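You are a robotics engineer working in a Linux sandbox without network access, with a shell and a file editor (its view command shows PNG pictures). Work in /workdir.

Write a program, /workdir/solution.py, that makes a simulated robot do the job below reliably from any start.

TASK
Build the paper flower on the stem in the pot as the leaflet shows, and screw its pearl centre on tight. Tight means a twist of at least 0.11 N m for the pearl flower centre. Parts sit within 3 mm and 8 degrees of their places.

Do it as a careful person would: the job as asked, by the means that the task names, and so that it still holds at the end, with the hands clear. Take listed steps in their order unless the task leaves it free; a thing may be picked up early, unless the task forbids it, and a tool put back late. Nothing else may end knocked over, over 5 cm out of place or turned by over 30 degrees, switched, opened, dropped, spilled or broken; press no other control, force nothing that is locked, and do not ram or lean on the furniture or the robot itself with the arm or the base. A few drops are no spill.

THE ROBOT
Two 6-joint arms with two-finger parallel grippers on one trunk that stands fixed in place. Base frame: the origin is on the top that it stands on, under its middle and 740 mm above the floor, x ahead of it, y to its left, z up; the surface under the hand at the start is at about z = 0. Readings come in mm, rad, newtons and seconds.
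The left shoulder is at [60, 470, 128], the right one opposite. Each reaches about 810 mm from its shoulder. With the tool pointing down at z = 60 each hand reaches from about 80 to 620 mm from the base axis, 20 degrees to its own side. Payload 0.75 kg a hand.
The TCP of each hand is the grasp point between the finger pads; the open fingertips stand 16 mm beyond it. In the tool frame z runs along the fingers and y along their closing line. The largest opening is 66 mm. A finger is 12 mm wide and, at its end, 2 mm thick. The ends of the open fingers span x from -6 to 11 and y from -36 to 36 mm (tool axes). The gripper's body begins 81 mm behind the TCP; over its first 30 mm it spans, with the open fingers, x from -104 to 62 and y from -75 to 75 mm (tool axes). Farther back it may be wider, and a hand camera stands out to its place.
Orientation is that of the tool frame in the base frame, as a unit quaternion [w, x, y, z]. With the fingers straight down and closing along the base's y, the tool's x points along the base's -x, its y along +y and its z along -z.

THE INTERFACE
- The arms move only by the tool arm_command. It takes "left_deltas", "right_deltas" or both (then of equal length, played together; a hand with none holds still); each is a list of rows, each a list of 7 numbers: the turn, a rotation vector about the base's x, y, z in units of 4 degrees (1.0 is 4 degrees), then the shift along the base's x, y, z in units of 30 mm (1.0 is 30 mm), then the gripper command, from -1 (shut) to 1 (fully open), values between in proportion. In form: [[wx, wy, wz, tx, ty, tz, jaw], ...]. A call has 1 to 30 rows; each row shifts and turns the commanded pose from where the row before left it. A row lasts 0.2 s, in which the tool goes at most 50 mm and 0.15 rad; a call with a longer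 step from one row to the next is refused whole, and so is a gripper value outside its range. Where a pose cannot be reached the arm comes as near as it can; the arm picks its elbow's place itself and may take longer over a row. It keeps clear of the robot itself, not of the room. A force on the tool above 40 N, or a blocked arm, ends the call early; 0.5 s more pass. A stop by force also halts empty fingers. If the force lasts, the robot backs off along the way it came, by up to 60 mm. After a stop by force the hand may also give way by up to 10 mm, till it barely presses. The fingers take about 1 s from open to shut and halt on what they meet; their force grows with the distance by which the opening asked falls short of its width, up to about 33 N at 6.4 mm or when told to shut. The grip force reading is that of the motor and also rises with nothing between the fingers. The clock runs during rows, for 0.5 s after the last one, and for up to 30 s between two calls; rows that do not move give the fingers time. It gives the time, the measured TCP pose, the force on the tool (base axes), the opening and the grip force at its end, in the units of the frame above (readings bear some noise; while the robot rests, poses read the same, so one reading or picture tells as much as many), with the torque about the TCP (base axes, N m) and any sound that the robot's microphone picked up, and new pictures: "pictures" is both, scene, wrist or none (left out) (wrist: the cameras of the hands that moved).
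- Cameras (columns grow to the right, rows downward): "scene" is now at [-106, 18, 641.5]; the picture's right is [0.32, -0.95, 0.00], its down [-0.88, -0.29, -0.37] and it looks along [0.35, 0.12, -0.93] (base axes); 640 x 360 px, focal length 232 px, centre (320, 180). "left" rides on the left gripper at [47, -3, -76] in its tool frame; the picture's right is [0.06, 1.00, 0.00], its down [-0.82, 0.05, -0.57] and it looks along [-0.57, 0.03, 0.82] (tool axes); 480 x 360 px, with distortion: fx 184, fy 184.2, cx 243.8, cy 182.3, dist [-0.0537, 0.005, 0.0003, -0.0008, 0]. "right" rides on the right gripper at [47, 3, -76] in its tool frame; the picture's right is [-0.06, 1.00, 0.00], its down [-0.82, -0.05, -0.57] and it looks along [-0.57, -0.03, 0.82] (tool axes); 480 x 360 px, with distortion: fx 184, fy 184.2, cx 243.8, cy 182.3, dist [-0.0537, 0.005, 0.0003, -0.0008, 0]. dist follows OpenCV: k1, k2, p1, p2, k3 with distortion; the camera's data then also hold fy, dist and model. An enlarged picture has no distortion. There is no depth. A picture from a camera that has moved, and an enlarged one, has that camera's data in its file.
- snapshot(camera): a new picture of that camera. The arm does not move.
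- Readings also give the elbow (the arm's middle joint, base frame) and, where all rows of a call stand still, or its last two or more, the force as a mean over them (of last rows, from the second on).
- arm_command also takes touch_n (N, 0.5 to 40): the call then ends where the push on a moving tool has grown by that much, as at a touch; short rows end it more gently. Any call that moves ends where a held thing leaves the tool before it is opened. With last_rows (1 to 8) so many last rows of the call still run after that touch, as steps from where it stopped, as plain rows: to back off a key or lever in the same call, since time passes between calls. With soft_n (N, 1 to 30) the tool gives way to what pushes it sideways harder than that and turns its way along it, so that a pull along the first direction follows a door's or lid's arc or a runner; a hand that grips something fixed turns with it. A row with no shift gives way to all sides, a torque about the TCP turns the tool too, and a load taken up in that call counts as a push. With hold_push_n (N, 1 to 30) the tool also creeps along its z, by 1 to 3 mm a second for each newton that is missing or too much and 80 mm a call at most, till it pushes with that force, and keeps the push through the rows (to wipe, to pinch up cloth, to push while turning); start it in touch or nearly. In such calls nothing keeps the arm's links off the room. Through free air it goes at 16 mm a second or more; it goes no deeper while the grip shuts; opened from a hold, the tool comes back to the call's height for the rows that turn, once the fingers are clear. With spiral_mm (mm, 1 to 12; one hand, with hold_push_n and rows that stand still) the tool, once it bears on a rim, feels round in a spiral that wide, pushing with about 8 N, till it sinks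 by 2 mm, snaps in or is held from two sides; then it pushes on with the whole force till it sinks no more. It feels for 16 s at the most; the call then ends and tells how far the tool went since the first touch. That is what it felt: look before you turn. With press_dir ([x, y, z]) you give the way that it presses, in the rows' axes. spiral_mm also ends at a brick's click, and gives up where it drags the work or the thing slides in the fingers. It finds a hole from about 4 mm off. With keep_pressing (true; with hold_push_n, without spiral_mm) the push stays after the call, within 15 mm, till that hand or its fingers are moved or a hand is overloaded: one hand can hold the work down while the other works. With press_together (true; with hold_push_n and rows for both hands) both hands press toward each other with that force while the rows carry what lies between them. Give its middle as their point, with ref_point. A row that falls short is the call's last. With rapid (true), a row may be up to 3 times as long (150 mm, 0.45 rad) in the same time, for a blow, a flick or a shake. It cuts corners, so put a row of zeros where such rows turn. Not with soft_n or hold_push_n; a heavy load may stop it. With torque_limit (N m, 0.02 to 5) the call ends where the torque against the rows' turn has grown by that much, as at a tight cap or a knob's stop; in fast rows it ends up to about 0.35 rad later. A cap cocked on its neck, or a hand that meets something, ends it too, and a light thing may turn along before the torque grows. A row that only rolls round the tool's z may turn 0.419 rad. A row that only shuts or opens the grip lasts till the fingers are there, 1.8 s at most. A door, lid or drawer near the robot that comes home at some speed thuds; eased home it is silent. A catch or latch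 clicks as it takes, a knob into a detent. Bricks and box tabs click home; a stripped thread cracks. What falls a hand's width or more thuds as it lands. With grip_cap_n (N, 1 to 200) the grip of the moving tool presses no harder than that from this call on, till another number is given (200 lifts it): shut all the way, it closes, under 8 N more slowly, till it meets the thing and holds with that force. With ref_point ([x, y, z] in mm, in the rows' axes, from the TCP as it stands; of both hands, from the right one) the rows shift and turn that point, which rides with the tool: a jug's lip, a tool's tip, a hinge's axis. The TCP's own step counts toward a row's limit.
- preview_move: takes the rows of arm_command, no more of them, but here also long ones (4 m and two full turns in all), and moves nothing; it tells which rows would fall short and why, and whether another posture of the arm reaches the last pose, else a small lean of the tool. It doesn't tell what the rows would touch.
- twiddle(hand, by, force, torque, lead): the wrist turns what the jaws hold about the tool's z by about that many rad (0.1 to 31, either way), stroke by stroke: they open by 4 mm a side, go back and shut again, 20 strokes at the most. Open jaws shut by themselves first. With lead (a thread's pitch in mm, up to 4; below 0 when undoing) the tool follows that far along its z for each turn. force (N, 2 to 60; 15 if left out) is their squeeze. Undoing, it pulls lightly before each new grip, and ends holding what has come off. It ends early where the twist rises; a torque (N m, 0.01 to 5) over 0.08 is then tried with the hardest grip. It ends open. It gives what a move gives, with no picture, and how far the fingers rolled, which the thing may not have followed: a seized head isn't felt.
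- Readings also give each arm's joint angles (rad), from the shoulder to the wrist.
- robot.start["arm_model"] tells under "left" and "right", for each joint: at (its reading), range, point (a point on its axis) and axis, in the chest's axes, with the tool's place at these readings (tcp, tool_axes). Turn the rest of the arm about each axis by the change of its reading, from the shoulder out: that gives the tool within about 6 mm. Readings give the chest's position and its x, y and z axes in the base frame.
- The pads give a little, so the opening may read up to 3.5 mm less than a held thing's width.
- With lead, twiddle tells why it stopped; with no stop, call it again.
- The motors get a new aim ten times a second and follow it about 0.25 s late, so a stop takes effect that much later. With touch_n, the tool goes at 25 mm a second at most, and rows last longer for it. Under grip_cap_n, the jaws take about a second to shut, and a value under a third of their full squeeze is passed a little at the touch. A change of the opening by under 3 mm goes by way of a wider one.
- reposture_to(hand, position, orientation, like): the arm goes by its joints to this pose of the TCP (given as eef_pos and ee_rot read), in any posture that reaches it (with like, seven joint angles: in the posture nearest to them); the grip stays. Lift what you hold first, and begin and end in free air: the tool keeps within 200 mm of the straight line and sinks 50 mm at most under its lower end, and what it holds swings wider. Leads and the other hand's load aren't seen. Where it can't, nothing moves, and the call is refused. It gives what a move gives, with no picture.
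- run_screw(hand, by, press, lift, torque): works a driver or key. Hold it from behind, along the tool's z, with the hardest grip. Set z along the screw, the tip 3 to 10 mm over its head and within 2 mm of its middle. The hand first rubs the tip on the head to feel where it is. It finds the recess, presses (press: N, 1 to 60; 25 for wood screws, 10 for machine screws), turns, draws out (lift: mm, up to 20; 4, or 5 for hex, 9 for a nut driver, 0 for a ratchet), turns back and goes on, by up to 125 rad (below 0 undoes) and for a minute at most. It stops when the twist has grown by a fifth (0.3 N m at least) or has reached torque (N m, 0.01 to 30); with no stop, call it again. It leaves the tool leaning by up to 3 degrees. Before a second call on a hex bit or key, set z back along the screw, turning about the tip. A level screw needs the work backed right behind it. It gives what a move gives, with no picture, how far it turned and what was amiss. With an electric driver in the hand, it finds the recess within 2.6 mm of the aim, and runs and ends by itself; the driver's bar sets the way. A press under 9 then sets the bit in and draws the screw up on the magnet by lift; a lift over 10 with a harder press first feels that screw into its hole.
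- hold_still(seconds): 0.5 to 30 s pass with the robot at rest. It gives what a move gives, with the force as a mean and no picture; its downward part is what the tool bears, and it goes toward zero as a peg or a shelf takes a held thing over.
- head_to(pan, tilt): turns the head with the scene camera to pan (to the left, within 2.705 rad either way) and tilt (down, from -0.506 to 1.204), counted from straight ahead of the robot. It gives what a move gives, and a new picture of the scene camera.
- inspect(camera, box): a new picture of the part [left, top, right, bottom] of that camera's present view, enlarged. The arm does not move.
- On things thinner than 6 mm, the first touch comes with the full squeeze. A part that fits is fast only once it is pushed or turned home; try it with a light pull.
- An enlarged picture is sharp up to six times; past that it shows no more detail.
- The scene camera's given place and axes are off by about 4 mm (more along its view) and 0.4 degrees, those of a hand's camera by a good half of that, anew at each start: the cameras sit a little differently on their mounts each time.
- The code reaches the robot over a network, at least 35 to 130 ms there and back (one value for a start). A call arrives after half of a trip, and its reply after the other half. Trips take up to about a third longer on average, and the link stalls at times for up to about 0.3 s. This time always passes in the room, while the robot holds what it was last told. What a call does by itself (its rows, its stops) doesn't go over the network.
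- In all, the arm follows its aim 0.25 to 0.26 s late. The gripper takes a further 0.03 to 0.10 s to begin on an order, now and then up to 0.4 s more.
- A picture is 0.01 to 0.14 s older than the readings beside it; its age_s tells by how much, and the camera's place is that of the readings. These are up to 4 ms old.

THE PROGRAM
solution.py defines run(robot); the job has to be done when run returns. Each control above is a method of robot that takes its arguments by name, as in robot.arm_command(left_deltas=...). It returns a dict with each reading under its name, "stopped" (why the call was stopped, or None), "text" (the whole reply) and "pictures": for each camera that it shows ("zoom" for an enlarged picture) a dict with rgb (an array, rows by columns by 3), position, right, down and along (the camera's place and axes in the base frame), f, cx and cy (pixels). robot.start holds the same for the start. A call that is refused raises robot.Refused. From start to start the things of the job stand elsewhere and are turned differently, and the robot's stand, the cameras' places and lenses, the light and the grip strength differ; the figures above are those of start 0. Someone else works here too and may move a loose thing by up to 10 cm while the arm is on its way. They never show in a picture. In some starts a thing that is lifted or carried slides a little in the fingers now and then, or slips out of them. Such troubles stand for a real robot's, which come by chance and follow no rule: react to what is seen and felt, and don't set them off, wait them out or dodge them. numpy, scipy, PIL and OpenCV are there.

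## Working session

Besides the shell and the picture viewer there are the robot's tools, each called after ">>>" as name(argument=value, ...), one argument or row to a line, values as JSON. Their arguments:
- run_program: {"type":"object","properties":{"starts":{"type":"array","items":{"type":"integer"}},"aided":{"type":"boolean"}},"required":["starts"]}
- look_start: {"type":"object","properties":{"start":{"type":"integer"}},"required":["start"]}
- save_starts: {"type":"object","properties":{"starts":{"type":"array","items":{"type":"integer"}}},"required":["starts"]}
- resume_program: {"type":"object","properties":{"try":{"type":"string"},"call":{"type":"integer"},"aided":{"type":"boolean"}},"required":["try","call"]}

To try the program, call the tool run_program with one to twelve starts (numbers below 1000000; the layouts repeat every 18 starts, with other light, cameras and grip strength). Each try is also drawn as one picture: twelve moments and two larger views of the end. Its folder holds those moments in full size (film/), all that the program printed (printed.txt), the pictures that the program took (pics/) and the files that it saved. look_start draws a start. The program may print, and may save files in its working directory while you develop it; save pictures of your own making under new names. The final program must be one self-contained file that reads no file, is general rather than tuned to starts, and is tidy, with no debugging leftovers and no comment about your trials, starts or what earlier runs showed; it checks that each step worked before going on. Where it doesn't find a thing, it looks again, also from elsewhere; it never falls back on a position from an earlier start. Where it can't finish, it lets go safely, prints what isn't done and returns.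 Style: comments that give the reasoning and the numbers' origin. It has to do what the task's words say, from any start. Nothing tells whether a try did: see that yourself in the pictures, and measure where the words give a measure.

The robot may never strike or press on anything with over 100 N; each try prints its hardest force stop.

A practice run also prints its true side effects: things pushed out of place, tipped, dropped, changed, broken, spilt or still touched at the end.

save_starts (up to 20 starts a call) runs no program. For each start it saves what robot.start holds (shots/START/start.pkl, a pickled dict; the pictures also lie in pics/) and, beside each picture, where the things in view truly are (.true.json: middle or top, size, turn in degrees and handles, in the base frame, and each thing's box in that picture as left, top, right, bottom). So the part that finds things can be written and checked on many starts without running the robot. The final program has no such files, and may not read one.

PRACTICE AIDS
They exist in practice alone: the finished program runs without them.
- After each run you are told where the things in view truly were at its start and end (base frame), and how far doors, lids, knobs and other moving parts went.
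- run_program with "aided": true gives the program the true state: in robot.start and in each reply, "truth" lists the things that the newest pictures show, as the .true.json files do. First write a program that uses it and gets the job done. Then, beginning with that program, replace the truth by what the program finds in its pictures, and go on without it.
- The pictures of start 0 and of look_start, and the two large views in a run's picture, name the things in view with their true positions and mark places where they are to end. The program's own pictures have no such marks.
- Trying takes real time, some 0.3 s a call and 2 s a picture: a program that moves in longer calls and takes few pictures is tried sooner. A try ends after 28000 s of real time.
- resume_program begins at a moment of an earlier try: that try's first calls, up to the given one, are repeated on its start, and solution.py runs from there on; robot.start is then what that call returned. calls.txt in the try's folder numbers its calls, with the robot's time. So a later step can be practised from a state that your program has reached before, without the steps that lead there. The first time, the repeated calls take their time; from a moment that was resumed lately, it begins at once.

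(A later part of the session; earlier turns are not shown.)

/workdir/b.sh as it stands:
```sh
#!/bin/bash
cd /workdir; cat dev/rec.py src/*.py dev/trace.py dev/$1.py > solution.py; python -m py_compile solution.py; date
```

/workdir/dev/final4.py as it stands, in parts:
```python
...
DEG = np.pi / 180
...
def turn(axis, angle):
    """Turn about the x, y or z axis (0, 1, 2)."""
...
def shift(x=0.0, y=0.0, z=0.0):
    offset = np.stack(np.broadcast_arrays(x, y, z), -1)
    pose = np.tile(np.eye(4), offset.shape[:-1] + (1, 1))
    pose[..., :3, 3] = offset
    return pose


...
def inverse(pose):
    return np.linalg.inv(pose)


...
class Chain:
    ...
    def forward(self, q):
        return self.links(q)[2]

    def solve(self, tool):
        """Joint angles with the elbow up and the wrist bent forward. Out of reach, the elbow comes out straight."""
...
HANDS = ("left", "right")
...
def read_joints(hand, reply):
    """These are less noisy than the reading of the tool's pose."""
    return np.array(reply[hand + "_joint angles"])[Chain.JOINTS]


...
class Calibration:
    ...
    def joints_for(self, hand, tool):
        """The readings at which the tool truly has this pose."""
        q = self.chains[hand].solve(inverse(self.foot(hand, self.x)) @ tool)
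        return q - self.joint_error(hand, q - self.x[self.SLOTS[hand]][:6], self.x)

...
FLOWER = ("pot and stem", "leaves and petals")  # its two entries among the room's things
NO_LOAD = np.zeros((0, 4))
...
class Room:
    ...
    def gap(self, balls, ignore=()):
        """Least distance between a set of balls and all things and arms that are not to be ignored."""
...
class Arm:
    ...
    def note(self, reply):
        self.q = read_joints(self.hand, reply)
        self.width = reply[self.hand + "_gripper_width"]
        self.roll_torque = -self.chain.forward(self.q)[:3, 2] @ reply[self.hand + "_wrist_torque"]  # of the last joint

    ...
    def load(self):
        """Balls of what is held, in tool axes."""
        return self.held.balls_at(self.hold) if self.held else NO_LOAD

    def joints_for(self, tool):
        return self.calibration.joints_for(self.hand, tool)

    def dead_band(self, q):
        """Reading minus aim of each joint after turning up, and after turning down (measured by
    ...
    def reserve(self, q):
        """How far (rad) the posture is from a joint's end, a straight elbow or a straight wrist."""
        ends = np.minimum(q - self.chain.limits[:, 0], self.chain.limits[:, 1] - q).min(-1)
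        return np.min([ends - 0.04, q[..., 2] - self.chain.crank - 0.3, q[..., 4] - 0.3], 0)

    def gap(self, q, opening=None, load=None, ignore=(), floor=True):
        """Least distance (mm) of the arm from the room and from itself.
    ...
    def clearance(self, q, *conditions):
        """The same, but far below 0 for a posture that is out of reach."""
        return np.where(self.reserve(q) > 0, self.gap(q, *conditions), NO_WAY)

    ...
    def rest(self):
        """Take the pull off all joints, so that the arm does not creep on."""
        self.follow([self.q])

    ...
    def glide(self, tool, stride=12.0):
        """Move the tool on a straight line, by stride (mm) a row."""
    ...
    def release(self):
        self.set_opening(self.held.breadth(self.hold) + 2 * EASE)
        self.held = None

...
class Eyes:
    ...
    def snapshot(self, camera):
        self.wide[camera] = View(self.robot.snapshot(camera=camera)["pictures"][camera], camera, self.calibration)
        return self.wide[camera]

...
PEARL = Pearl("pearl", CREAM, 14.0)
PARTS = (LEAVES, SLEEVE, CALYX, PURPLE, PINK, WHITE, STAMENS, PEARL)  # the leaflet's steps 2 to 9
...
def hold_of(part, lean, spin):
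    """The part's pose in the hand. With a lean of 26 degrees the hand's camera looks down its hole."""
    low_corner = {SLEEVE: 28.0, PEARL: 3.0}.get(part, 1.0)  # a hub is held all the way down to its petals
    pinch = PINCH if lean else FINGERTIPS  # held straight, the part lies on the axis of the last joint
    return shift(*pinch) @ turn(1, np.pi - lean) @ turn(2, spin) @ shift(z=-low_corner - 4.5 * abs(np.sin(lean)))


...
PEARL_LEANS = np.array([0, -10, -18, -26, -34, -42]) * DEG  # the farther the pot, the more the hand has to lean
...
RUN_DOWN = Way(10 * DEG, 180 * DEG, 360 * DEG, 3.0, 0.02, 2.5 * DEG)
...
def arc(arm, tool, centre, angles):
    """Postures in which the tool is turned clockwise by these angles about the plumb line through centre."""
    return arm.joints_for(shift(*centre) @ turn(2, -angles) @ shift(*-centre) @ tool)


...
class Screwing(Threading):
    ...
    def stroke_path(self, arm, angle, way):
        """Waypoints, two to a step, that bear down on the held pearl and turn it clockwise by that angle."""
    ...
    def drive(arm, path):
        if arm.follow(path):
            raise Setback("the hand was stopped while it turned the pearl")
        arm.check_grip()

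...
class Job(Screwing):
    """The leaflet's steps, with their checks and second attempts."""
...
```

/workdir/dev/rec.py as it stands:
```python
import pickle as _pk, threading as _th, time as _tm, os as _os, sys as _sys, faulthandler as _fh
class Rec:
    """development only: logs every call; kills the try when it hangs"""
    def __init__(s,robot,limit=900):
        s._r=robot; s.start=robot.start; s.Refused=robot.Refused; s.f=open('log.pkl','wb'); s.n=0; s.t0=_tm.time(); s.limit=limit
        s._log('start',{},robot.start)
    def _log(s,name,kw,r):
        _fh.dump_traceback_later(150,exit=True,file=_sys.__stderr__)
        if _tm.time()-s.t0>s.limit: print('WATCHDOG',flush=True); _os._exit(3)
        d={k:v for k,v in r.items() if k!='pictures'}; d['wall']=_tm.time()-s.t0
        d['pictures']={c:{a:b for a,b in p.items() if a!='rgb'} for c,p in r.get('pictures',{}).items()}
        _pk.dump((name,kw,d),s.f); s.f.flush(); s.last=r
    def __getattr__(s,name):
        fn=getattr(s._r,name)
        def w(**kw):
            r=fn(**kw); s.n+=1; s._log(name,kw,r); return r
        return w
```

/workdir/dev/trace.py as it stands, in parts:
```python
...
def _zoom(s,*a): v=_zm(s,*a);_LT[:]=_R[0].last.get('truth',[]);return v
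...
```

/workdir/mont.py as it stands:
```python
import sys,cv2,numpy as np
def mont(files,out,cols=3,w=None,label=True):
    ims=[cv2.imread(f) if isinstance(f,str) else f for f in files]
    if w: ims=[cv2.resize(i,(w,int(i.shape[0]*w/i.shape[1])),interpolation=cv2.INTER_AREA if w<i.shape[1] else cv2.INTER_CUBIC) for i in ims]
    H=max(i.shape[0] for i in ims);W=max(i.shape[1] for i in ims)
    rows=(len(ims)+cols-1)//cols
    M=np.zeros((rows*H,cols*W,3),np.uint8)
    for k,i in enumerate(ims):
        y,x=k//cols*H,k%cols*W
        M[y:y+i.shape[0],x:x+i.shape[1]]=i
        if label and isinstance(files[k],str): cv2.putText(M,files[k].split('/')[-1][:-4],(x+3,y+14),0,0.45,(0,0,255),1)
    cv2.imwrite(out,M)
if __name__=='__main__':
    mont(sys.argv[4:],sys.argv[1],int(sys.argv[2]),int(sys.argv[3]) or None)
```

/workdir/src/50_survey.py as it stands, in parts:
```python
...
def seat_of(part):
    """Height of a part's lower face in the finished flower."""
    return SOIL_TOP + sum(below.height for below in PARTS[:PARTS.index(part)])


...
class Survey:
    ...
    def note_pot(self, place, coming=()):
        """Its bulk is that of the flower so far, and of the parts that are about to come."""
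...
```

View /workdir/m_91.png

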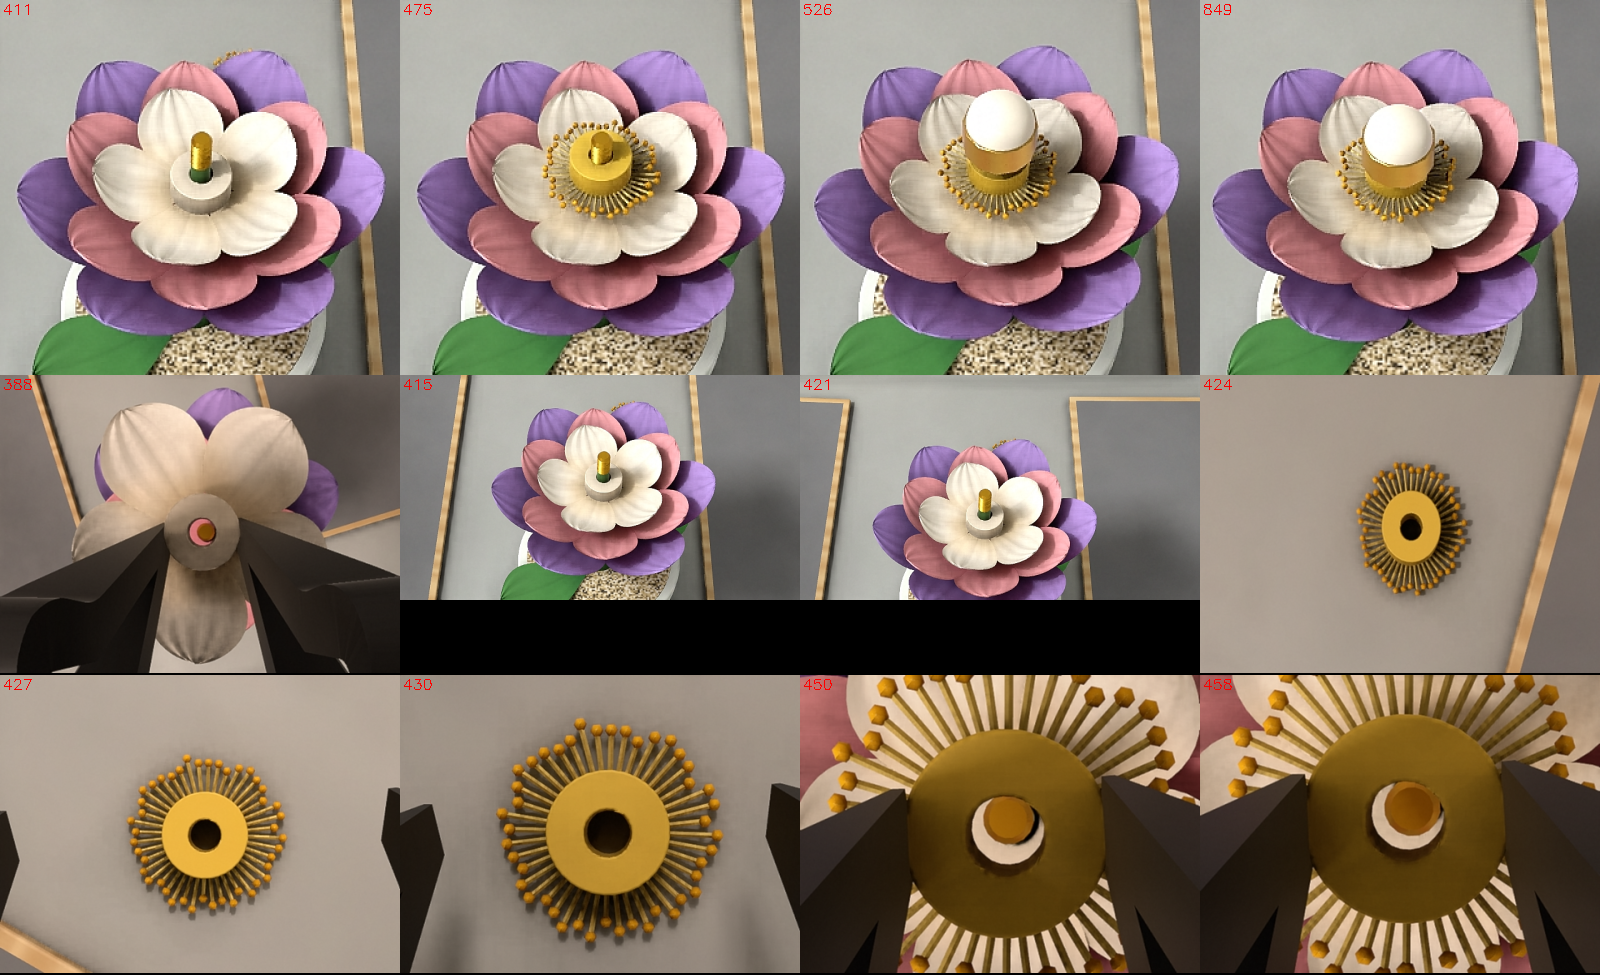

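```bash
cd /workdir && P=runs/071_start91/pics; ./py mont.py m_91.png 3 520 $(for n in 482 485 493 496 498; do ls $P/${n}_*.png; done) runs/071_start91/film/08_604s.png; awk '$2>585 && $2<700 {printf "%s:%s:%s ", $1,$2,substr($4,1,3)}' runs/071_start91/calls.txt; for n in 482 485 493 496 498; do cat $P/${n}_zoom.json | tr -d ' \n' | cut -c1-330; echo; done
```

```text
426:585.9:arm 427:586.9:arm 428:588.1:arm 429:590.0:arm 430:595.8:arm 431:595.9:ins 432:596.0:ins 433:596.2:ins 434:596.4:ins 435:596.5:ins 436:603.8:arm 437:603.8:ins 438:605.8:arm 439:606.8:arm 440:606.9:ins 441:608.9:arm 442:609.9:arm 443:611.2:arm 444:615.5:arm 445:619.7:arm 446:620.7:arm 447:621.6:arm 448:621.7:ins 449:622.9:arm 450:623.9:arm 451:624.0:ins 452:625.4:arm 453:625.4:ins 454:627.0:arm 455:628.0:arm 456:629.4:arm 457:630.4:arm 458:631.4:arm 459:632.3:arm 460:633.3:arm 461:634.3:arm 462:635.3:arm 463:636.3:arm 464:637.3:arm 465:638.2:arm 466:639.2:arm 467:640.2:arm 468:641.2:arm 469:642.2:arm 470:643.2:arm 471:644.2:arm 472:645.2:arm 473:651.9:arm 474:654.0:arm 475:655.1:arm 476:656.2:arm 477:657.9:arm 478:662.6:arm 479:663.6:arm 480:663.7:ins 481:663.9:ins 482:664.0:ins 483:664.2:ins 484:669.2:arm 485:669.3:ins 486:670.5:arm 487:671.5:arm 488:671.6:ins 489:673.6:arm 490:674.5:arm 491:679.9:arm 492:680.9:arm 493:681.1:ins 494:682.3:arm 495:683.5:arm 496:690.1:arm 497:696.7:arm 498:698.5:arm {"position":[142.8,-85.4,167.3],"right":[0.1671,-0.9859,-0.0042],"down":[-0.8498,-0.1461,0.5065],"along":[-0.4999,-0.0811,-0.8623],"f":867.4,"cx":262.9,"cy":448.3,"age_s":0.037}

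{"position":[147.7,-84.9,117.1],"right":[0.1814,-0.9832,-0.0184],"down":[-0.8242,-0.1621,0.5427],"along":[-0.5365,-0.0833,-0.8398],"f":790.9,"cx":256.2,"cy":342.0,"age_s":0.051}

{"position":[237.5,-65.0,321.2],"right":[-0.9024,0.43,-0.0286],"down":[0.3261,0.7248,0.6069],"along":[0.2817,0.5383,-0.7942],"f":1070.2,"cx":48.4,"cy":487.8,"age_s":0.048}

{"position":[194.4,-50.8,322.8],"right":[-0.9407,0.3384,-0.0219],"down":[0.2603,0.7618,0.5933],"along":[0.2175,0.5523,-0.8047],"f":1075.2,"cx":446.8,"cy":459.3,"age_s":0.053}

{"position":[194.4,-51.2,325.7],"right":[-0.9406,0.3389,-0.0216],"down":[0.2597,0.7592,0.5968],"along":[0.2186,0.5558,-0.8021],"f":963.4,"cx":257.1,"cy":259.7,"age_s":0.045}
```

View /workdir/m_91.png

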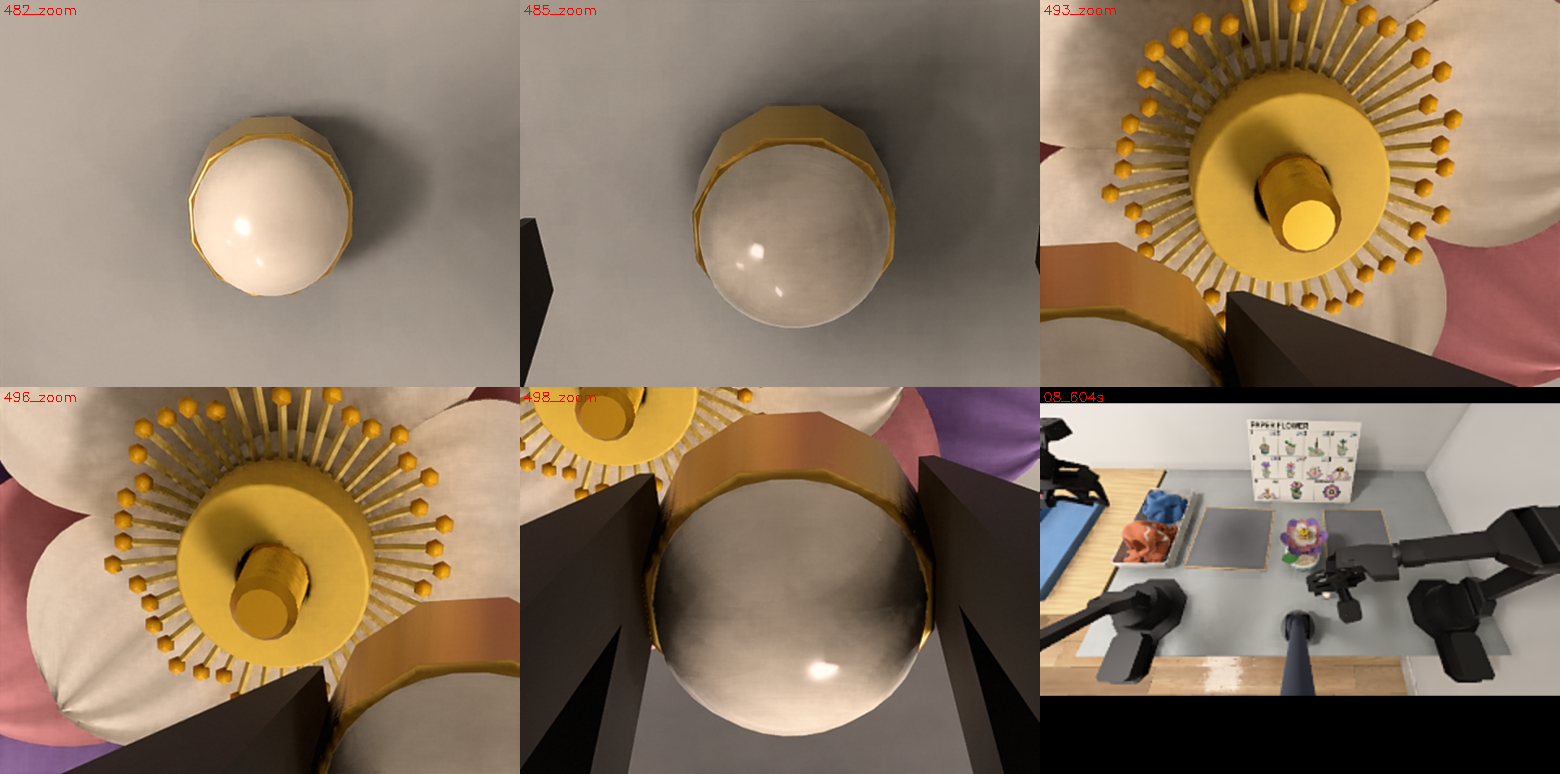

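```bash
cd /workdir && cat > a_.py <<'E'
import cv2,numpy as np,json
P='runs/071_start91/pics/'
def plan(n,tip,z):
    d=json.load(open(P+f'{n}_zoom.json'));im=cv2.imread(P+f'{n}_zoom.png');h,w=im.shape[:2]
    R=np.array([d['right'],d['down'],d['along']]);e=np.array(d['position'])
    u=np.array(tip)*w;r=np.array([(u[0]-d['cx'])/d['f'],(u[1]-d['cy'])/d['f'],1])@R;c=e+r*(z-e[2])/r[2]
    s=np.linspace(60,-60,380);X,Y=np.meshgrid(s,s,indexing='ij')
    p=(np.stack([X+c[0],Y+c[1],X*0+173],-1)-e)@R.T
    o=cv2.remap(im,(p[...,0]/p[...,2]*d['f']+d['cx']).astype('f'),(p[...,1]/p[...,2]*d['f']+d['cy']).astype('f'),1)
    for a in np.radians(159+72*np.arange(5)): cv2.line(o,(190,190),(int(190-150*np.sin(a)),int(190-150*np.cos(a))),(255,0,0),1)
    cv2.putText(o,str(n),(2,14),0,.5,(0,0,255));return o
k=.48/400
cv2.imwrite('m_91.png',np.hstack([plan(475,(.27+201*k,137*k),198),plan(493,(269/520,226/520),198),plan(496,(265/520,222/520),198),plan(526,(.27+199*k,137*k),198)]))
E
./py a_.py
```

```text
(no output)
```

View /workdir/m_91.png

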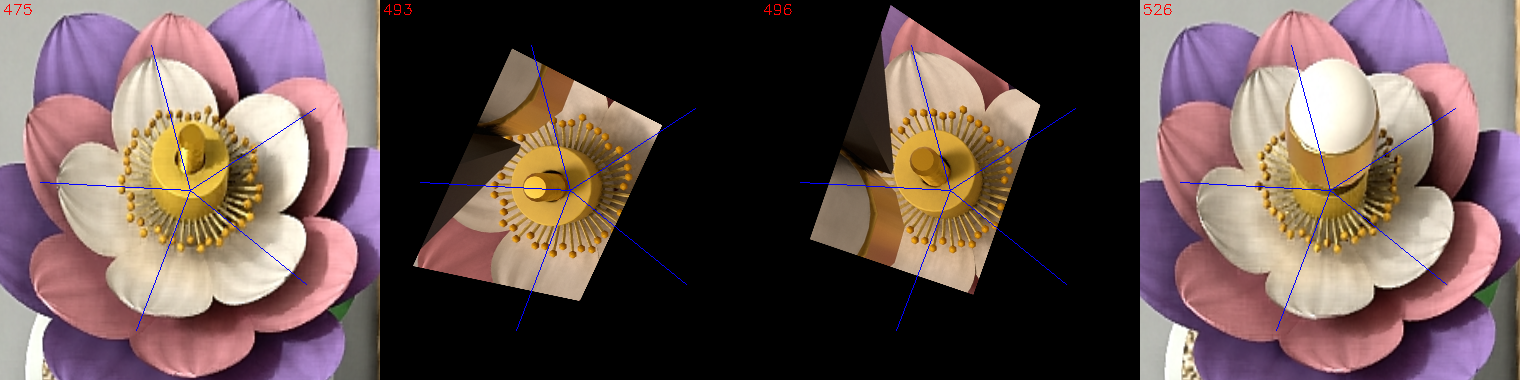

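```bash
cd /workdir && cat > solution.py <<'E'
def run(robot):
    s=robot.start
    print({k:s[k] for k in s if k.startswith('right_') or k=='stopped'})
    r=robot.inspect(camera='scene',box=[230,120,400,240])
    t=r.get('truth') or robot.snapshot(camera='scene').get('truth')
    print(str(t)[:300])
    robot.snapshot(camera='right')
E
```

```text
(no output)
```

>>> resume_program(
  try="071_start91",
  call=472,
  aided=true,
)

```text
start 91: the program ran to its end; ended at 645 s after 2 calls; force stops 0; side effects: fl centre is still touched; picture: runs/072_start91/film.png
truly, at the start (base frame, mm): weighted flower pot middle [238.0, -17.0, 99.0], turned -1.0 degrees; green paper leaf pair middle [452.0, -240.0, 18.0], turned -68.0 degrees; green stem sleeve middle [473.0, 9.0, 23.0], turned 54.0 degrees; teal paper calyx middle [300.0, -328.0, 12.0], turned 83.0 degrees; large purple petal ring middle [490.0, 313.0, 21.0], turned 32.0 degrees; pink petal ring middle [263.0, 135.0, 18.0], turned -114.0 degrees; small white petal ring middle [141.0, -229.0, 7.0], turned 82.0 degrees; yellow stamen ring middle [416.0, -51.0, 6.0], turned -86.0 degrees; pearl flower centre middle [107.0, -97.0, 12.0], turned 26.0 degrees; leaf board middle [343.0, -235.0, 3.0], turned -90.0 degrees; petal board middle [346.0, 256.0, 3.0], turned -93.0 degrees; flower leaflet middle [624.0, -20.0, 133.0], turned -91.0 degrees; orange t-shirt middle [297.0, 537.0, 40.0], its own corners (two of the hem, then the upper outer ends) [[378.0, 556.0, 11.0], [298.0, 570.0, 6.0], [224.0, 604.0, 6.0], [329.0, 459.0, 11.0]], the middle of its top edge [217.0, 499.0, 16.0], 19% lying open
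truly, at the end (base frame, mm): weighted flower pot middle [238.0, -17.0, 99.0], turned -1.0 degrees; green paper leaf pair middle [238.0, -18.0, 82.0], turned 124.0 degrees; large purple petal ring middle [239.0, -18.0, 154.0], turned 93.0 degrees; pink petal ring middle [238.0, -17.0, 162.0], turned 3.0 degrees; small white petal ring middle [236.0, -17.0, 170.0], turned 160.0 degrees; yellow stamen ring middle [239.0, -18.0, 181.0], turned 124.0 degrees; pearl flower centre middle [238.0, -17.0, 207.0], turned -93.0 degrees; orange t-shirt middle [297.0, 537.0, 40.0], its own corners (two of the hem, then the upper outer ends) [[378.0, 556.0, 11.0], [298.0, 570.0, 6.0], [224.0, 604.0, 6.0], [329.0, 459.0, 11.0]], the middle of its top edge [217.0, 499.0, 16.0], 19% lying open; leaf board middle [343.0, -235.0, 3.0], turned -90.0 degrees; t-shirt tray middle [383.0, 543.0, 23.0], turned -90.0 degrees; blue t-shirt middle [467.0, 549.0, 34.0], its own corners (two of the hem, then the upper outer ends) [[514.0, 572.0, 6.0], [501.0, 512.0, 5.0], [480.0, 470.0, 5.0], [436.0, 579.0, 5.0]], the middle of its top edge [480.0, 493.0, 33.0], 19% lying open; petal board middle [346.0, 256.0, 3.0], turned -93.0 degrees; flower leaflet middle [624.0, -20.0, 133.0], turned -91.0 degrees
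{'stopped': None, 'right_eef_pos': [237.2, -12.7, 212.4], 'right_ee_rot': [0.002, -0.582, 0.813, -0.016], 'right_force': [-1.7, -10.1, 0.6], 'right_wrist_torque': [0.24, -0.3, 0.0], 'right_gripper_width': 26.1, 'right_grip_force': 27.7, 'right_joint angles': [1.213, 0.508, 0.0, 0.892, -0.03, 1.758, -0.035], 'right_elbow': [129.0, -284.0, 361.0]}
[{'name': 'weighted flower pot', 'centre': [238.0, -17.0, 99.0], 'size': [120.0, 120.0, 198.0], 'yaw': -1.0, 'tilt': 0, 'foot_top_z': [0.0, 198.0]}, {'name': 'green paper leaf pair', 'centre': [238.0, -18.0, 82.0], 'size': [167.0, 44.0, 24.0], 'yaw': 124.0, 'tilt': 0, 'foot_top_z': [70.0, 94.0]}, {'
```

```bash
cd /workdir; ls runs | tail -1
```

```text
072_start91
```

```bash
cd /workdir && cat > dev/r91.py <<'E'
def run(robot):
    now=robot.start;robot=_R[0]=Rec(robot,600)
    robot.start=_pk.load(open('/workdir/runs/070_start78/guard.pkl','rb'))[0]
    job=Job(robot);arm=job.arms[1];arm.note(now);arm.aim=arm.q-np.mean(arm.dead_band(arm.q),0);arm.opening=0
    def show(tag):
        l=robot.last if tag!='0' else now
        t=robot.inspect(camera='scene',box=[230,120,400,240])['truth']
        print(tag,l['right_eef_pos'],l['right_force'],l['right_gripper_width'],[(x['name'][:9],x['centre'][2],x['yaw'],x['tilt']) for x in t if 'board' not in x['name'] and 'leaf' not in x['name'] and 'shirt' not in x['name']])
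    show('0')
    arm.held,arm.hold=PEARL,hold_of(PEARL,0,0)
    if abs(arm.q[5])<1:
        job.drive(arm,job.stroke_path(arm,165*DEG,RUN_DOWN));show('drive')
    arm.rest();show('rest');arm.release();show('release')
    arm.glide(shift(z=60)@arm.tool);show('up')
E
./b.sh r91
```

```text
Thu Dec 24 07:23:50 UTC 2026
```

>>> resume_program(
  try="071_start91",
  call=472,
  aided=true,
)

```text
start 91: the program ran to its end; ended at 660 s after 11 calls; force stops 0; side effects: none; picture: runs/073_start91/film.png
truly, at the start (base frame, mm): weighted flower pot middle [238.0, -17.0, 99.0], turned -1.0 degrees; green paper leaf pair middle [452.0, -240.0, 18.0], turned -68.0 degrees; green stem sleeve middle [473.0, 9.0, 23.0], turned 54.0 degrees; teal paper calyx middle [300.0, -328.0, 12.0], turned 83.0 degrees; large purple petal ring middle [490.0, 313.0, 21.0], turned 32.0 degrees; pink petal ring middle [263.0, 135.0, 18.0], turned -114.0 degrees; small white petal ring middle [141.0, -229.0, 7.0], turned 82.0 degrees; yellow stamen ring middle [416.0, -51.0, 6.0], turned -86.0 degrees; pearl flower centre middle [107.0, -97.0, 12.0], turned 26.0 degrees; leaf board middle [343.0, -235.0, 3.0], turned -90.0 degrees; petal board middle [346.0, 256.0, 3.0], turned -93.0 degrees; flower leaflet middle [624.0, -20.0, 133.0], turned -91.0 degrees; orange t-shirt middle [297.0, 537.0, 40.0], its own corners (two of the hem, then the upper outer ends) [[378.0, 556.0, 11.0], [298.0, 570.0, 6.0], [224.0, 604.0, 6.0], [329.0, 459.0, 11.0]], the middle of its top edge [217.0, 499.0, 16.0], 19% lying open
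truly, at the end (base frame, mm): weighted flower pot middle [238.0, -17.0, 99.0], turned -1.0 degrees; green paper leaf pair middle [238.0, -17.0, 82.0], turned 124.0 degrees; large purple petal ring middle [239.0, -18.0, 154.0], turned 92.0 degrees; pink petal ring middle [238.0, -17.0, 162.0], turned 3.0 degrees; small white petal ring middle [236.0, -17.0, 170.0], turned 159.0 degrees; yellow stamen ring middle [239.0, -18.0, 181.0], turned 122.0 degrees; pearl flower centre middle [238.0, -17.0, 206.0], turned 103.0 degrees; orange t-shirt middle [297.0, 537.0, 40.0], its own corners (two of the hem, then the upper outer ends) [[378.0, 556.0, 11.0], [298.0, 570.0, 6.0], [224.0, 604.0, 6.0], [329.0, 459.0, 11.0]], the middle of its top edge [217.0, 499.0, 16.0], 19% lying open; t-shirt tray middle [383.0, 543.0, 23.0], turned -90.0 degrees; leaf board middle [343.0, -235.0, 3.0], turned -90.0 degrees; blue t-shirt middle [467.0, 549.0, 34.0], its own corners (two of the hem, then the upper outer ends) [[514.0, 572.0, 6.0], [501.0, 512.0, 5.0], [480.0, 470.0, 5.0], [436.0, 579.0, 5.0]], the middle of its top edge [480.0, 493.0, 33.0], 19% lying open; petal board middle [346.0, 256.0, 3.0], turned -93.0 degrees; flower leaflet middle [624.0, -20.0, 133.0], turned -91.0 degrees
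0 [237.2, -12.7, 212.4] [-1.7, -10.1, 0.6] 26.1 [('weighted ', 99.0, -1.0, 0), ('large pur', 154.0, 93.0, 0), ('pink peta', 162.0, 3.0, 0), ('small whi', 170.0, 160.0, 0), ('yellow st', 181.0, 124.0, 0), ('pearl flo', 207.0, -93.0, 0)]
drive [237.3, -12.1, 201.8] [0.0, -1.0, 12.4] 26.1 [('weighted ', 99.0, -1.0, 0), ('large pur', 154.0, 93.0, 0), ('pink peta', 162.0, 3.0, 0), ('small whi', 170.0, 160.0, 0), ('yellow st', 181.0, 124.0, 0), ('pearl flo', 206.0, 103.0, 0)]
rest [237.2, -12.5, 201.5] [4.2, 7.1, 18.2] 26.1 [('weighted ', 99.0, -1.0, 0), ('large pur', 154.0, 93.0, 0), ('pink peta', 162.0, 3.0, 0), ('small whi', 170.0, 160.0, 0), ('yellow st', 181.0, 124.0, 0), ('pearl flo', 206.0, 103.0, 0)]
release [237.3, -12.3, 201.5] [1.8, 4.8, 2.9] 39.1 [('weighted ', 99.0, -1.0, 0), ('large pur', 154.0, 93.0, 0), ('pink peta', 162.0, 3.0, 0), ('small whi', 170.0, 160.0, 0), ('yellow st', 181.0, 124.0, 0), ('pearl flo', 206.0, 103.0, 0)]
up [234.1, -8.8, 236.5] [5.0, 13.9, 6.7] 39.1 [('weighted ', 99.0, -1.0, 0), ('large pur', 154.0, 92.0, 0), ('pink peta', 162.0, 3.0, 0), ('small whi', 170.0, 159.0, 0), ('yellow st', 181.0, 122.0, 0), ('pearl flo', 206.0, 103.0, 0)]
```

```bash
cd /workdir && cat > solution.py <<'E'
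def run(robot):
    def show(tag,l):
        t=robot.inspect(camera='scene',box=[230,120,400,240])['truth']
        print(tag,l['right_eef_pos'],l['right_force'],l['right_wrist_torque'],l['right_joint angles'],l['right_gripper_width'],[(x['name'][:9],x['centre'][2],x['yaw'],x['tilt']) for x in t if 'board' not in x['name'] and 'leaf' not in x['name'] and 'shirt' not in x['name']])
    show('start',robot.start);robot.snapshot(camera='right')
    show('still',robot.hold_still(seconds=1))
    show('zero',robot.arm_command(right_deltas=[[0,0,0,0,0,0,-1]]*2))
E
cp solution.py dev/probe91.py
```

```text
(no output)
```

>>> resume_program(
  try="071_start91",
  call=474,
  aided=true,
)

```text
start 91: the program ran to its end; ended at 657 s after 6 calls; force stops 0; side effects: fl centre is still touched; picture: runs/074_start91/film.png
truly, at the start (base frame, mm): weighted flower pot middle [238.0, -17.0, 99.0], turned -1.0 degrees; green paper leaf pair middle [452.0, -240.0, 18.0], turned -68.0 degrees; green stem sleeve middle [473.0, 9.0, 23.0], turned 54.0 degrees; teal paper calyx middle [300.0, -328.0, 12.0], turned 83.0 degrees; large purple petal ring middle [490.0, 313.0, 21.0], turned 32.0 degrees; pink petal ring middle [263.0, 135.0, 18.0], turned -114.0 degrees; small white petal ring middle [141.0, -229.0, 7.0], turned 82.0 degrees; yellow stamen ring middle [416.0, -51.0, 6.0], turned -86.0 degrees; pearl flower centre middle [107.0, -97.0, 12.0], turned 26.0 degrees; leaf board middle [343.0, -235.0, 3.0], turned -90.0 degrees; petal board middle [346.0, 256.0, 3.0], turned -93.0 degrees; flower leaflet middle [624.0, -20.0, 133.0], turned -91.0 degrees; orange t-shirt middle [297.0, 537.0, 40.0], its own corners (two of the hem, then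 the upper outer ends) [[378.0, 556.0, 11.0], [298.0, 570.0, 6.0], [224.0, 604.0, 6.0], [329.0, 459.0, 11.0]], the middle of its top edge [217.0, 499.0, 16.0], 19% lying open
truly, at the end (base frame, mm): weighted flower pot middle [238.0, -17.0, 99.0], turned -1.0 degrees; green paper leaf pair middle [238.0, -18.0, 82.0], turned 124.0 degrees; large purple petal ring middle [239.0, -18.0, 154.0], turned 93.0 degrees; pink petal ring middle [238.0, -17.0, 162.0], turned 3.0 degrees; small white petal ring middle [236.0, -17.0, 170.0], turned 160.0 degrees; yellow stamen ring middle [239.0, -18.0, 181.0], turned 124.0 degrees; pearl flower centre middle [238.0, -17.0, 206.0], turned 96.0 degrees; orange t-shirt middle [297.0, 537.0, 40.0], its own corners (two of the hem, then the upper outer ends) [[378.0, 556.0, 11.0], [298.0, 570.0, 6.0], [224.0, 604.0, 6.0], [329.0, 459.0, 11.0]], the middle of its top edge [217.0, 499.0, 16.0], 19% lying open; leaf board middle [343.0, -235.0, 3.0], turned -90.0 degrees; t-shirt tray middle [383.0, 543.0, 23.0], turned -90.0 degrees; blue t-shirt middle [467.0, 549.0, 34.0], its own corners (two of the hem, then the upper outer ends) [[514.0, 572.0, 6.0], [501.0, 512.0, 5.0], [480.0, 470.0, 5.0], [436.0, 579.0, 5.0]], the middle of its top edge [480.0, 493.0, 33.0], 19% lying open; petal board middle [346.0, 256.0, 3.0], turned -93.0 degrees; flower leaflet middle [624.0, -20.0, 133.0], turned -91.0 degrees
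start [237.3, -12.2, 211.0] [-0.3, -4.3, 3.8] [0.34, 0.05, 0.05] [1.213, 0.511, 0.0, 0.894, -0.03, 1.754, 2.951] 26.1 [('weighted ', 99.0, -1.0, 0), ('large pur', 154.0, 93.0, 0), ('pink peta', 162.0, 3.0, 0), ('small whi', 170.0, 160.0, 0), ('yellow st', 181.0, 124.0, 0), ('pearl flo', 206.0, 96.0, 0)]
still [237.3, -12.2, 211.0] [-0.1, -3.0, 5.1] [0.3, 0.06, 0.07] [1.213, 0.511, 0.0, 0.894, -0.031, 1.754, 2.953] 26.1 [('weighted ', 99.0, -1.0, 0), ('large pur', 154.0, 93.0, 0), ('pink peta', 162.0, 3.0, 0), ('small whi', 170.0, 160.0, 0), ('yellow st', 181.0, 124.0, 0), ('pearl flo', 206.0, 96.0, 0)]
zero [237.3, -12.2, 211.0] [-1.4, -2.8, 4.7] [0.29, 0.02, 0.06] [1.213, 0.511, 0.0, 0.892, -0.031, 1.756, 2.953] 26.1 [('weighted ', 99.0, -1.0, 0), ('large pur', 154.0, 93.0, 0), ('pink peta', 162.0, 3.0, 0), ('small whi', 170.0, 160.0, 0), ('yellow st', 181.0, 124.0, 0), ('pearl flo', 206.0, 96.0, 0)]
```

```bash
cd /workdir && sed -i '/zero/d;/still/d' solution.py && cat solution.py | tail -2
```

```text
        print(tag,l['right_eef_pos'],l['right_force'],l['right_wrist_torque'],l['right_joint angles'],l['right_gripper_width'],[(x['name'][:9],x['centre'][2],x['yaw'],x['tilt']) for x in t if 'board' not in x['name'] and 'leaf' not in x['name'] and 'shirt' not in x['name']])
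    show('start',robot.start);robot.snapshot(camera='right')
```

>>> resume_program(
  try="071_start91",
  call=477,
  aided=true,
)

```text
start 91: the program ran to its end; ended at 658 s after 2 calls; force stops 0; side effects: none; picture: runs/075_start91/film.png
truly, at the start (base frame, mm): weighted flower pot middle [238.0, -17.0, 99.0], turned -1.0 degrees; green paper leaf pair middle [452.0, -240.0, 18.0], turned -68.0 degrees; green stem sleeve middle [473.0, 9.0, 23.0], turned 54.0 degrees; teal paper calyx middle [300.0, -328.0, 12.0], turned 83.0 degrees; large purple petal ring middle [490.0, 313.0, 21.0], turned 32.0 degrees; pink petal ring middle [263.0, 135.0, 18.0], turned -114.0 degrees; small white petal ring middle [141.0, -229.0, 7.0], turned 82.0 degrees; yellow stamen ring middle [416.0, -51.0, 6.0], turned -86.0 degrees; pearl flower centre middle [107.0, -97.0, 12.0], turned 26.0 degrees; leaf board middle [343.0, -235.0, 3.0], turned -90.0 degrees; petal board middle [346.0, 256.0, 3.0], turned -93.0 degrees; flower leaflet middle [624.0, -20.0, 133.0], turned -91.0 degrees; orange t-shirt middle [297.0, 537.0, 40.0], its own corners (two of the hem, then the upper outer ends) [[378.0, 556.0, 11.0], [298.0, 570.0, 6.0], [224.0, 604.0, 6.0], [329.0, 459.0, 11.0]], the middle of its top edge [217.0, 499.0, 16.0], 19% lying open
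truly, at the end (base frame, mm): weighted flower pot middle [238.0, -17.0, 99.0], turned 0.0 degrees; green paper leaf pair middle [238.0, -18.0, 82.0], turned 124.0 degrees; large purple petal ring middle [239.0, -18.0, 154.0], turned 98.0 degrees; pink petal ring middle [240.0, -17.0, 162.0], turned 9.0 degrees; small white petal ring middle [237.0, -17.0, 170.0], turned 175.0 degrees; yellow stamen ring middle [239.0, -17.0, 181.0], turned 171.0 degrees; pearl flower centre middle [238.0, -17.0, 206.0], turned 115.0 degrees; orange t-shirt middle [297.0, 537.0, 40.0], its own corners (two of the hem, then the upper outer ends) [[378.0, 556.0, 11.0], [298.0, 570.0, 6.0], [224.0, 604.0, 6.0], [329.0, 459.0, 11.0]], the middle of its top edge [217.0, 499.0, 16.0], 19% lying open; leaf board middle [343.0, -235.0, 3.0], turned -90.0 degrees; t-shirt tray middle [383.0, 543.0, 23.0], turned -90.0 degrees; blue t-shirt middle [467.0, 549.0, 34.0], its own corners (two of the hem, then the upper outer ends) [[514.0, 572.0, 6.0], [501.0, 512.0, 5.0], [480.0, 470.0, 5.0], [436.0, 579.0, 5.0]], the middle of its top edge [480.0, 493.0, 33.0], 19% lying open; flower leaflet middle [624.0, -20.0, 133.0], turned -91.0 degrees; petal board middle [346.0, 256.0, 3.0], turned -93.0 degrees
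start [279.5, -61.9, 257.5] [-6.9, -14.2, -8.9] [0.19, -0.1, -0.02] [1.093, 0.426, 0.0, 0.873, -0.035, 1.861, 2.834] 39.1 [('weighted ', 99.0, 0.0, 0), ('large pur', 154.0, 98.0, 0), ('pink peta', 162.0, 9.0, 0), ('small whi', 170.0, 175.0, 0), ('yellow st', 181.0, 171.0, 0), ('pearl flo', 206.0, 115.0, 0)]
```

```bash
cd /workdir && cat > a_.py <<'E'
import pickle,collections,re,glob
exec(''.join(open(f).read() for f in sorted(glob.glob('src/*.py'))))
np.set_printoptions(precision=0,suppress=True,linewidth=200)
start,out=pickle.load(open('runs/070_start78/guard.pkl','rb'))
class R: pass
r=R();r.start=start;r.Refused=Exception
job=Job(r);A={a.hand:a for a in job.arms};a=A['right']
for b in job.arms: b.q=b.chain.solve(shift(250,480*b.side,300)@turn(1,165*DEG))
job.survey.stack+=PARTS;job.survey.note_pot(np.array([238,-17,0.]))
q=read_joints('right',{'right_joint angles':[1.213, 0.511, 0.0, 0.894, -0.03, 1.754, 2.951]})
T=a.chain.forward(q)
print([round(float(a.gap(a.joints_for(shift(z=z)@T),39,NO_LOAD,FLOWER,False))) for z in range(0,72,12)])
def room(arm,tool,centre,sense,up):
    angles=np.arange(120)*3*DEG;q=arc(arm,tool,centre,sense*angles);q2=arc(arm,shift(z=up)@tool,centre,sense*angles)
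    free=(arm.clearance(q,39,NO_LOAD,(*FLOWER,*HANDS))>10)&(arm.reserve(q)>.04)&(q[:,2]-arm.chain.crank>.55)&(arm.gap(q2,39,NO_LOAD,(*FLOWER,*HANDS))>10)
    free[1:]&=abs(np.diff(q,axis=0)).max(1)<1
    return angles[max(free.argmin()-1,0)]/DEG
for pot in [(120,0),(187,22),(215,-82),(238,-17),(284,-74),(301,4),(340,0),(372,-96),(399,8),(450,0),(490,0),(280,-170)]:
    c=np.r_[pot,seat_of(PEARL)];s=str(pot)
    for lean in PEARL_LEANS:
        x,y,_=c-a.chain.shoulder;tool=shift(*c)@turn(2,np.arctan2(y,x))@inverse(hold_of(PEARL,lean,0))
        s+='  | '+'/'.join('%.0f'%(room(a,tool,c,1,u)+room(a,tool,c,-1,u)) for u in (0,32,44))
    print(s)
E
./py a_.py; cat dev/twist.py
```

```text
[16, 4, -9, -23, -39, -57]
(120, 0)  | 336/330/318  | 300/288/282  | 258/258/258  | 228/228/228  | 174/174/174  | 165/165/165
(187, 22)  | 336/300/288  | 192/192/192  | 186/186/186  | 186/186/186  | 186/186/186  | 186/186/186
(215, -82)  | 336/336/336  | 336/306/300  | 300/288/282  | 282/270/270  | 270/264/258  | 246/246/246
(238, -17)  | 336/318/306  | 276/276/270  | 228/228/228  | 210/210/210  | 204/204/204  | 204/204/204
(284, -74)  | 336/336/336  | 312/294/288  | 288/276/270  | 264/264/258  | 240/240/240  | 234/234/234
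(301, 4)  | 0/0/0  | 108/108/108  | 144/144/144  | 156/156/156  | 162/162/162  | 168/168/168
(340, 0)  | 0/0/0  | 24/24/24  | 114/114/114  | 138/138/138  | 144/144/144  | 156/156/156
(372, -96)  | 336/318/306  | 270/270/270  | 228/228/228  | 210/210/210  | 204/204/204  | 204/204/204
(399, 8)  | 0/0/0  | 0/0/0  | 0/0/0  | 84/84/84  | 108/108/108  | 126/126/126
(450, 0)  | 0/0/0  | 0/0/0  | 0/0/0  | 24/24/24  | 84/84/84  | 102/102/102
(490, 0)  | 0/0/0  | 0/0/0  | 0/0/0  | 0/0/0  | 42/42/42  | 78/78/78
(280, -170)  | 336/336/336  | 336/324/312  | 312/294/288  | 288/282/276  | 276/270/264  | 264/258/258
def run(robot):
    r=robot.hold_still(seconds=0.5);pic=robot.snapshot(camera='scene')['pictures']['scene']
    starts=[_pk.load(open(f'/workdir/shots/{s}/start.pkl','rb')) for s in STARTS]
    d=[abs(s['pictures']['scene']['f']-pic['f'])+abs(np.array(s['pictures']['scene']['position'])-pic['position']).sum()/100 for s in starts]
    pl=robot.snapshot(camera='left')['pictures']['left']
    d=[x+sum(abs(s['pictures']['left'][k]-pl[k]) for k in('f','cx','cy')) for x,s in zip(d,starts)];print('start',STARTS[int(np.argmin(d))],np.round(d,2))
    robot=_R[0]=Rec(robot,1500);robot.start=starts[int(np.argmin(d))];job=Job(robot);s=job.survey
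    for a in job.arms: a.note(r);a.aim=a.q-np.mean(a.dead_band(a.q),0);a.aim_weight=.3;a.set_opening(66)
    global STEM_TOP
    STEM_TOP+=25;s.calibrate();STEM_TOP-=25
    s.stack+=PARTS;job.eyes.zoom_on('scene',np.array([300,0,120.]),250);c=np.array([t['centre'] for t in _LT if t['name'][:2]=='we'][0])*[1,1,0]
    s.note_pot(c);s.note_pot(s.find(PURPLE,c).pose[:3,3]);s.uncovered=0,s.sight_gravel()
    def truth():
        job.eyes.zoom_on('scene',s.pot+UP*120,140);t={t['name'].split()[0]:t for t in _LT}
        return t['pearl']['yaw']-t['weighted']['yaw'],t['weighted']['yaw']
    r0,p0=truth()
    centre=s.pot+UP*seat_of(PEARL);w=job.choose_wrench(centre);arm=w.grip.arm
    pose=upright(PEARL,job.reach(PEARL,shift(*centre)@turn(2,w.yaw),w.grip))
    if abs(w.grip.hold[0,2])>.1:
        job.grasp(PEARL,pose,w.grip);t0=arm.tool;goal=np.array([270.,-60.,0]) if arm.hand=='right' else np.array([215.,35.,0]);move=shift(*goal-s.pot)
        arm.glide(shift(z=24)@t0,3);arm.glide(move@shift(z=22)@t0,4);arm.glide(move@t0,2);arm.release();s.note_pot(goal);job.withdraw()
        rel,p=truth();print(f'after the carry: pearl on stem {wrap(r0-rel,360):.1f}')
        c=np.array([t['centre'] for t in _LT if t['name'][:2]=='we'][0])*[1,1,0];s.note_pot(c)
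        PEARL_LEANS[:]=0
        centre=s.pot+UP*seat_of(PEARL);w=job.choose_wrench(centre);arm=w.grip.arm
        pose=upright(PEARL,job.reach(PEARL,shift(*centre)@turn(2,w.yaw),w.grip))
    way=Way(2*DEG,5*DEG,27*DEG,7.,9,9)
    pose=job.turn_back(w,pose,way);job.grasp(PEARL,pose,w.grip)
    q=job.stroke_path(arm,way.longest,way)[0];job.drive(arm,[q]);e=np.eye(6)[5]*arm.chain.sense*DEG
    for name,angles in (('undo',range(-3,-37,-3)),('tighten',range(-32,9,2))):
        out=[]
        for a in angles:
            job.drive(arm,[q+e*a]);ts=[arm.roll_torque]
            for _ in range(3): arm.play([arm.aim]);ts.append(arm.roll_torque)
            rel,p=truth();out.append(f'{wrap(r0-rel,360):.0f}:{100*np.mean(ts):.0f}')
        print(name,' '.join(out))
    arm.rest();arm.release();job.withdraw()
STARTS=[74,78,80]
```

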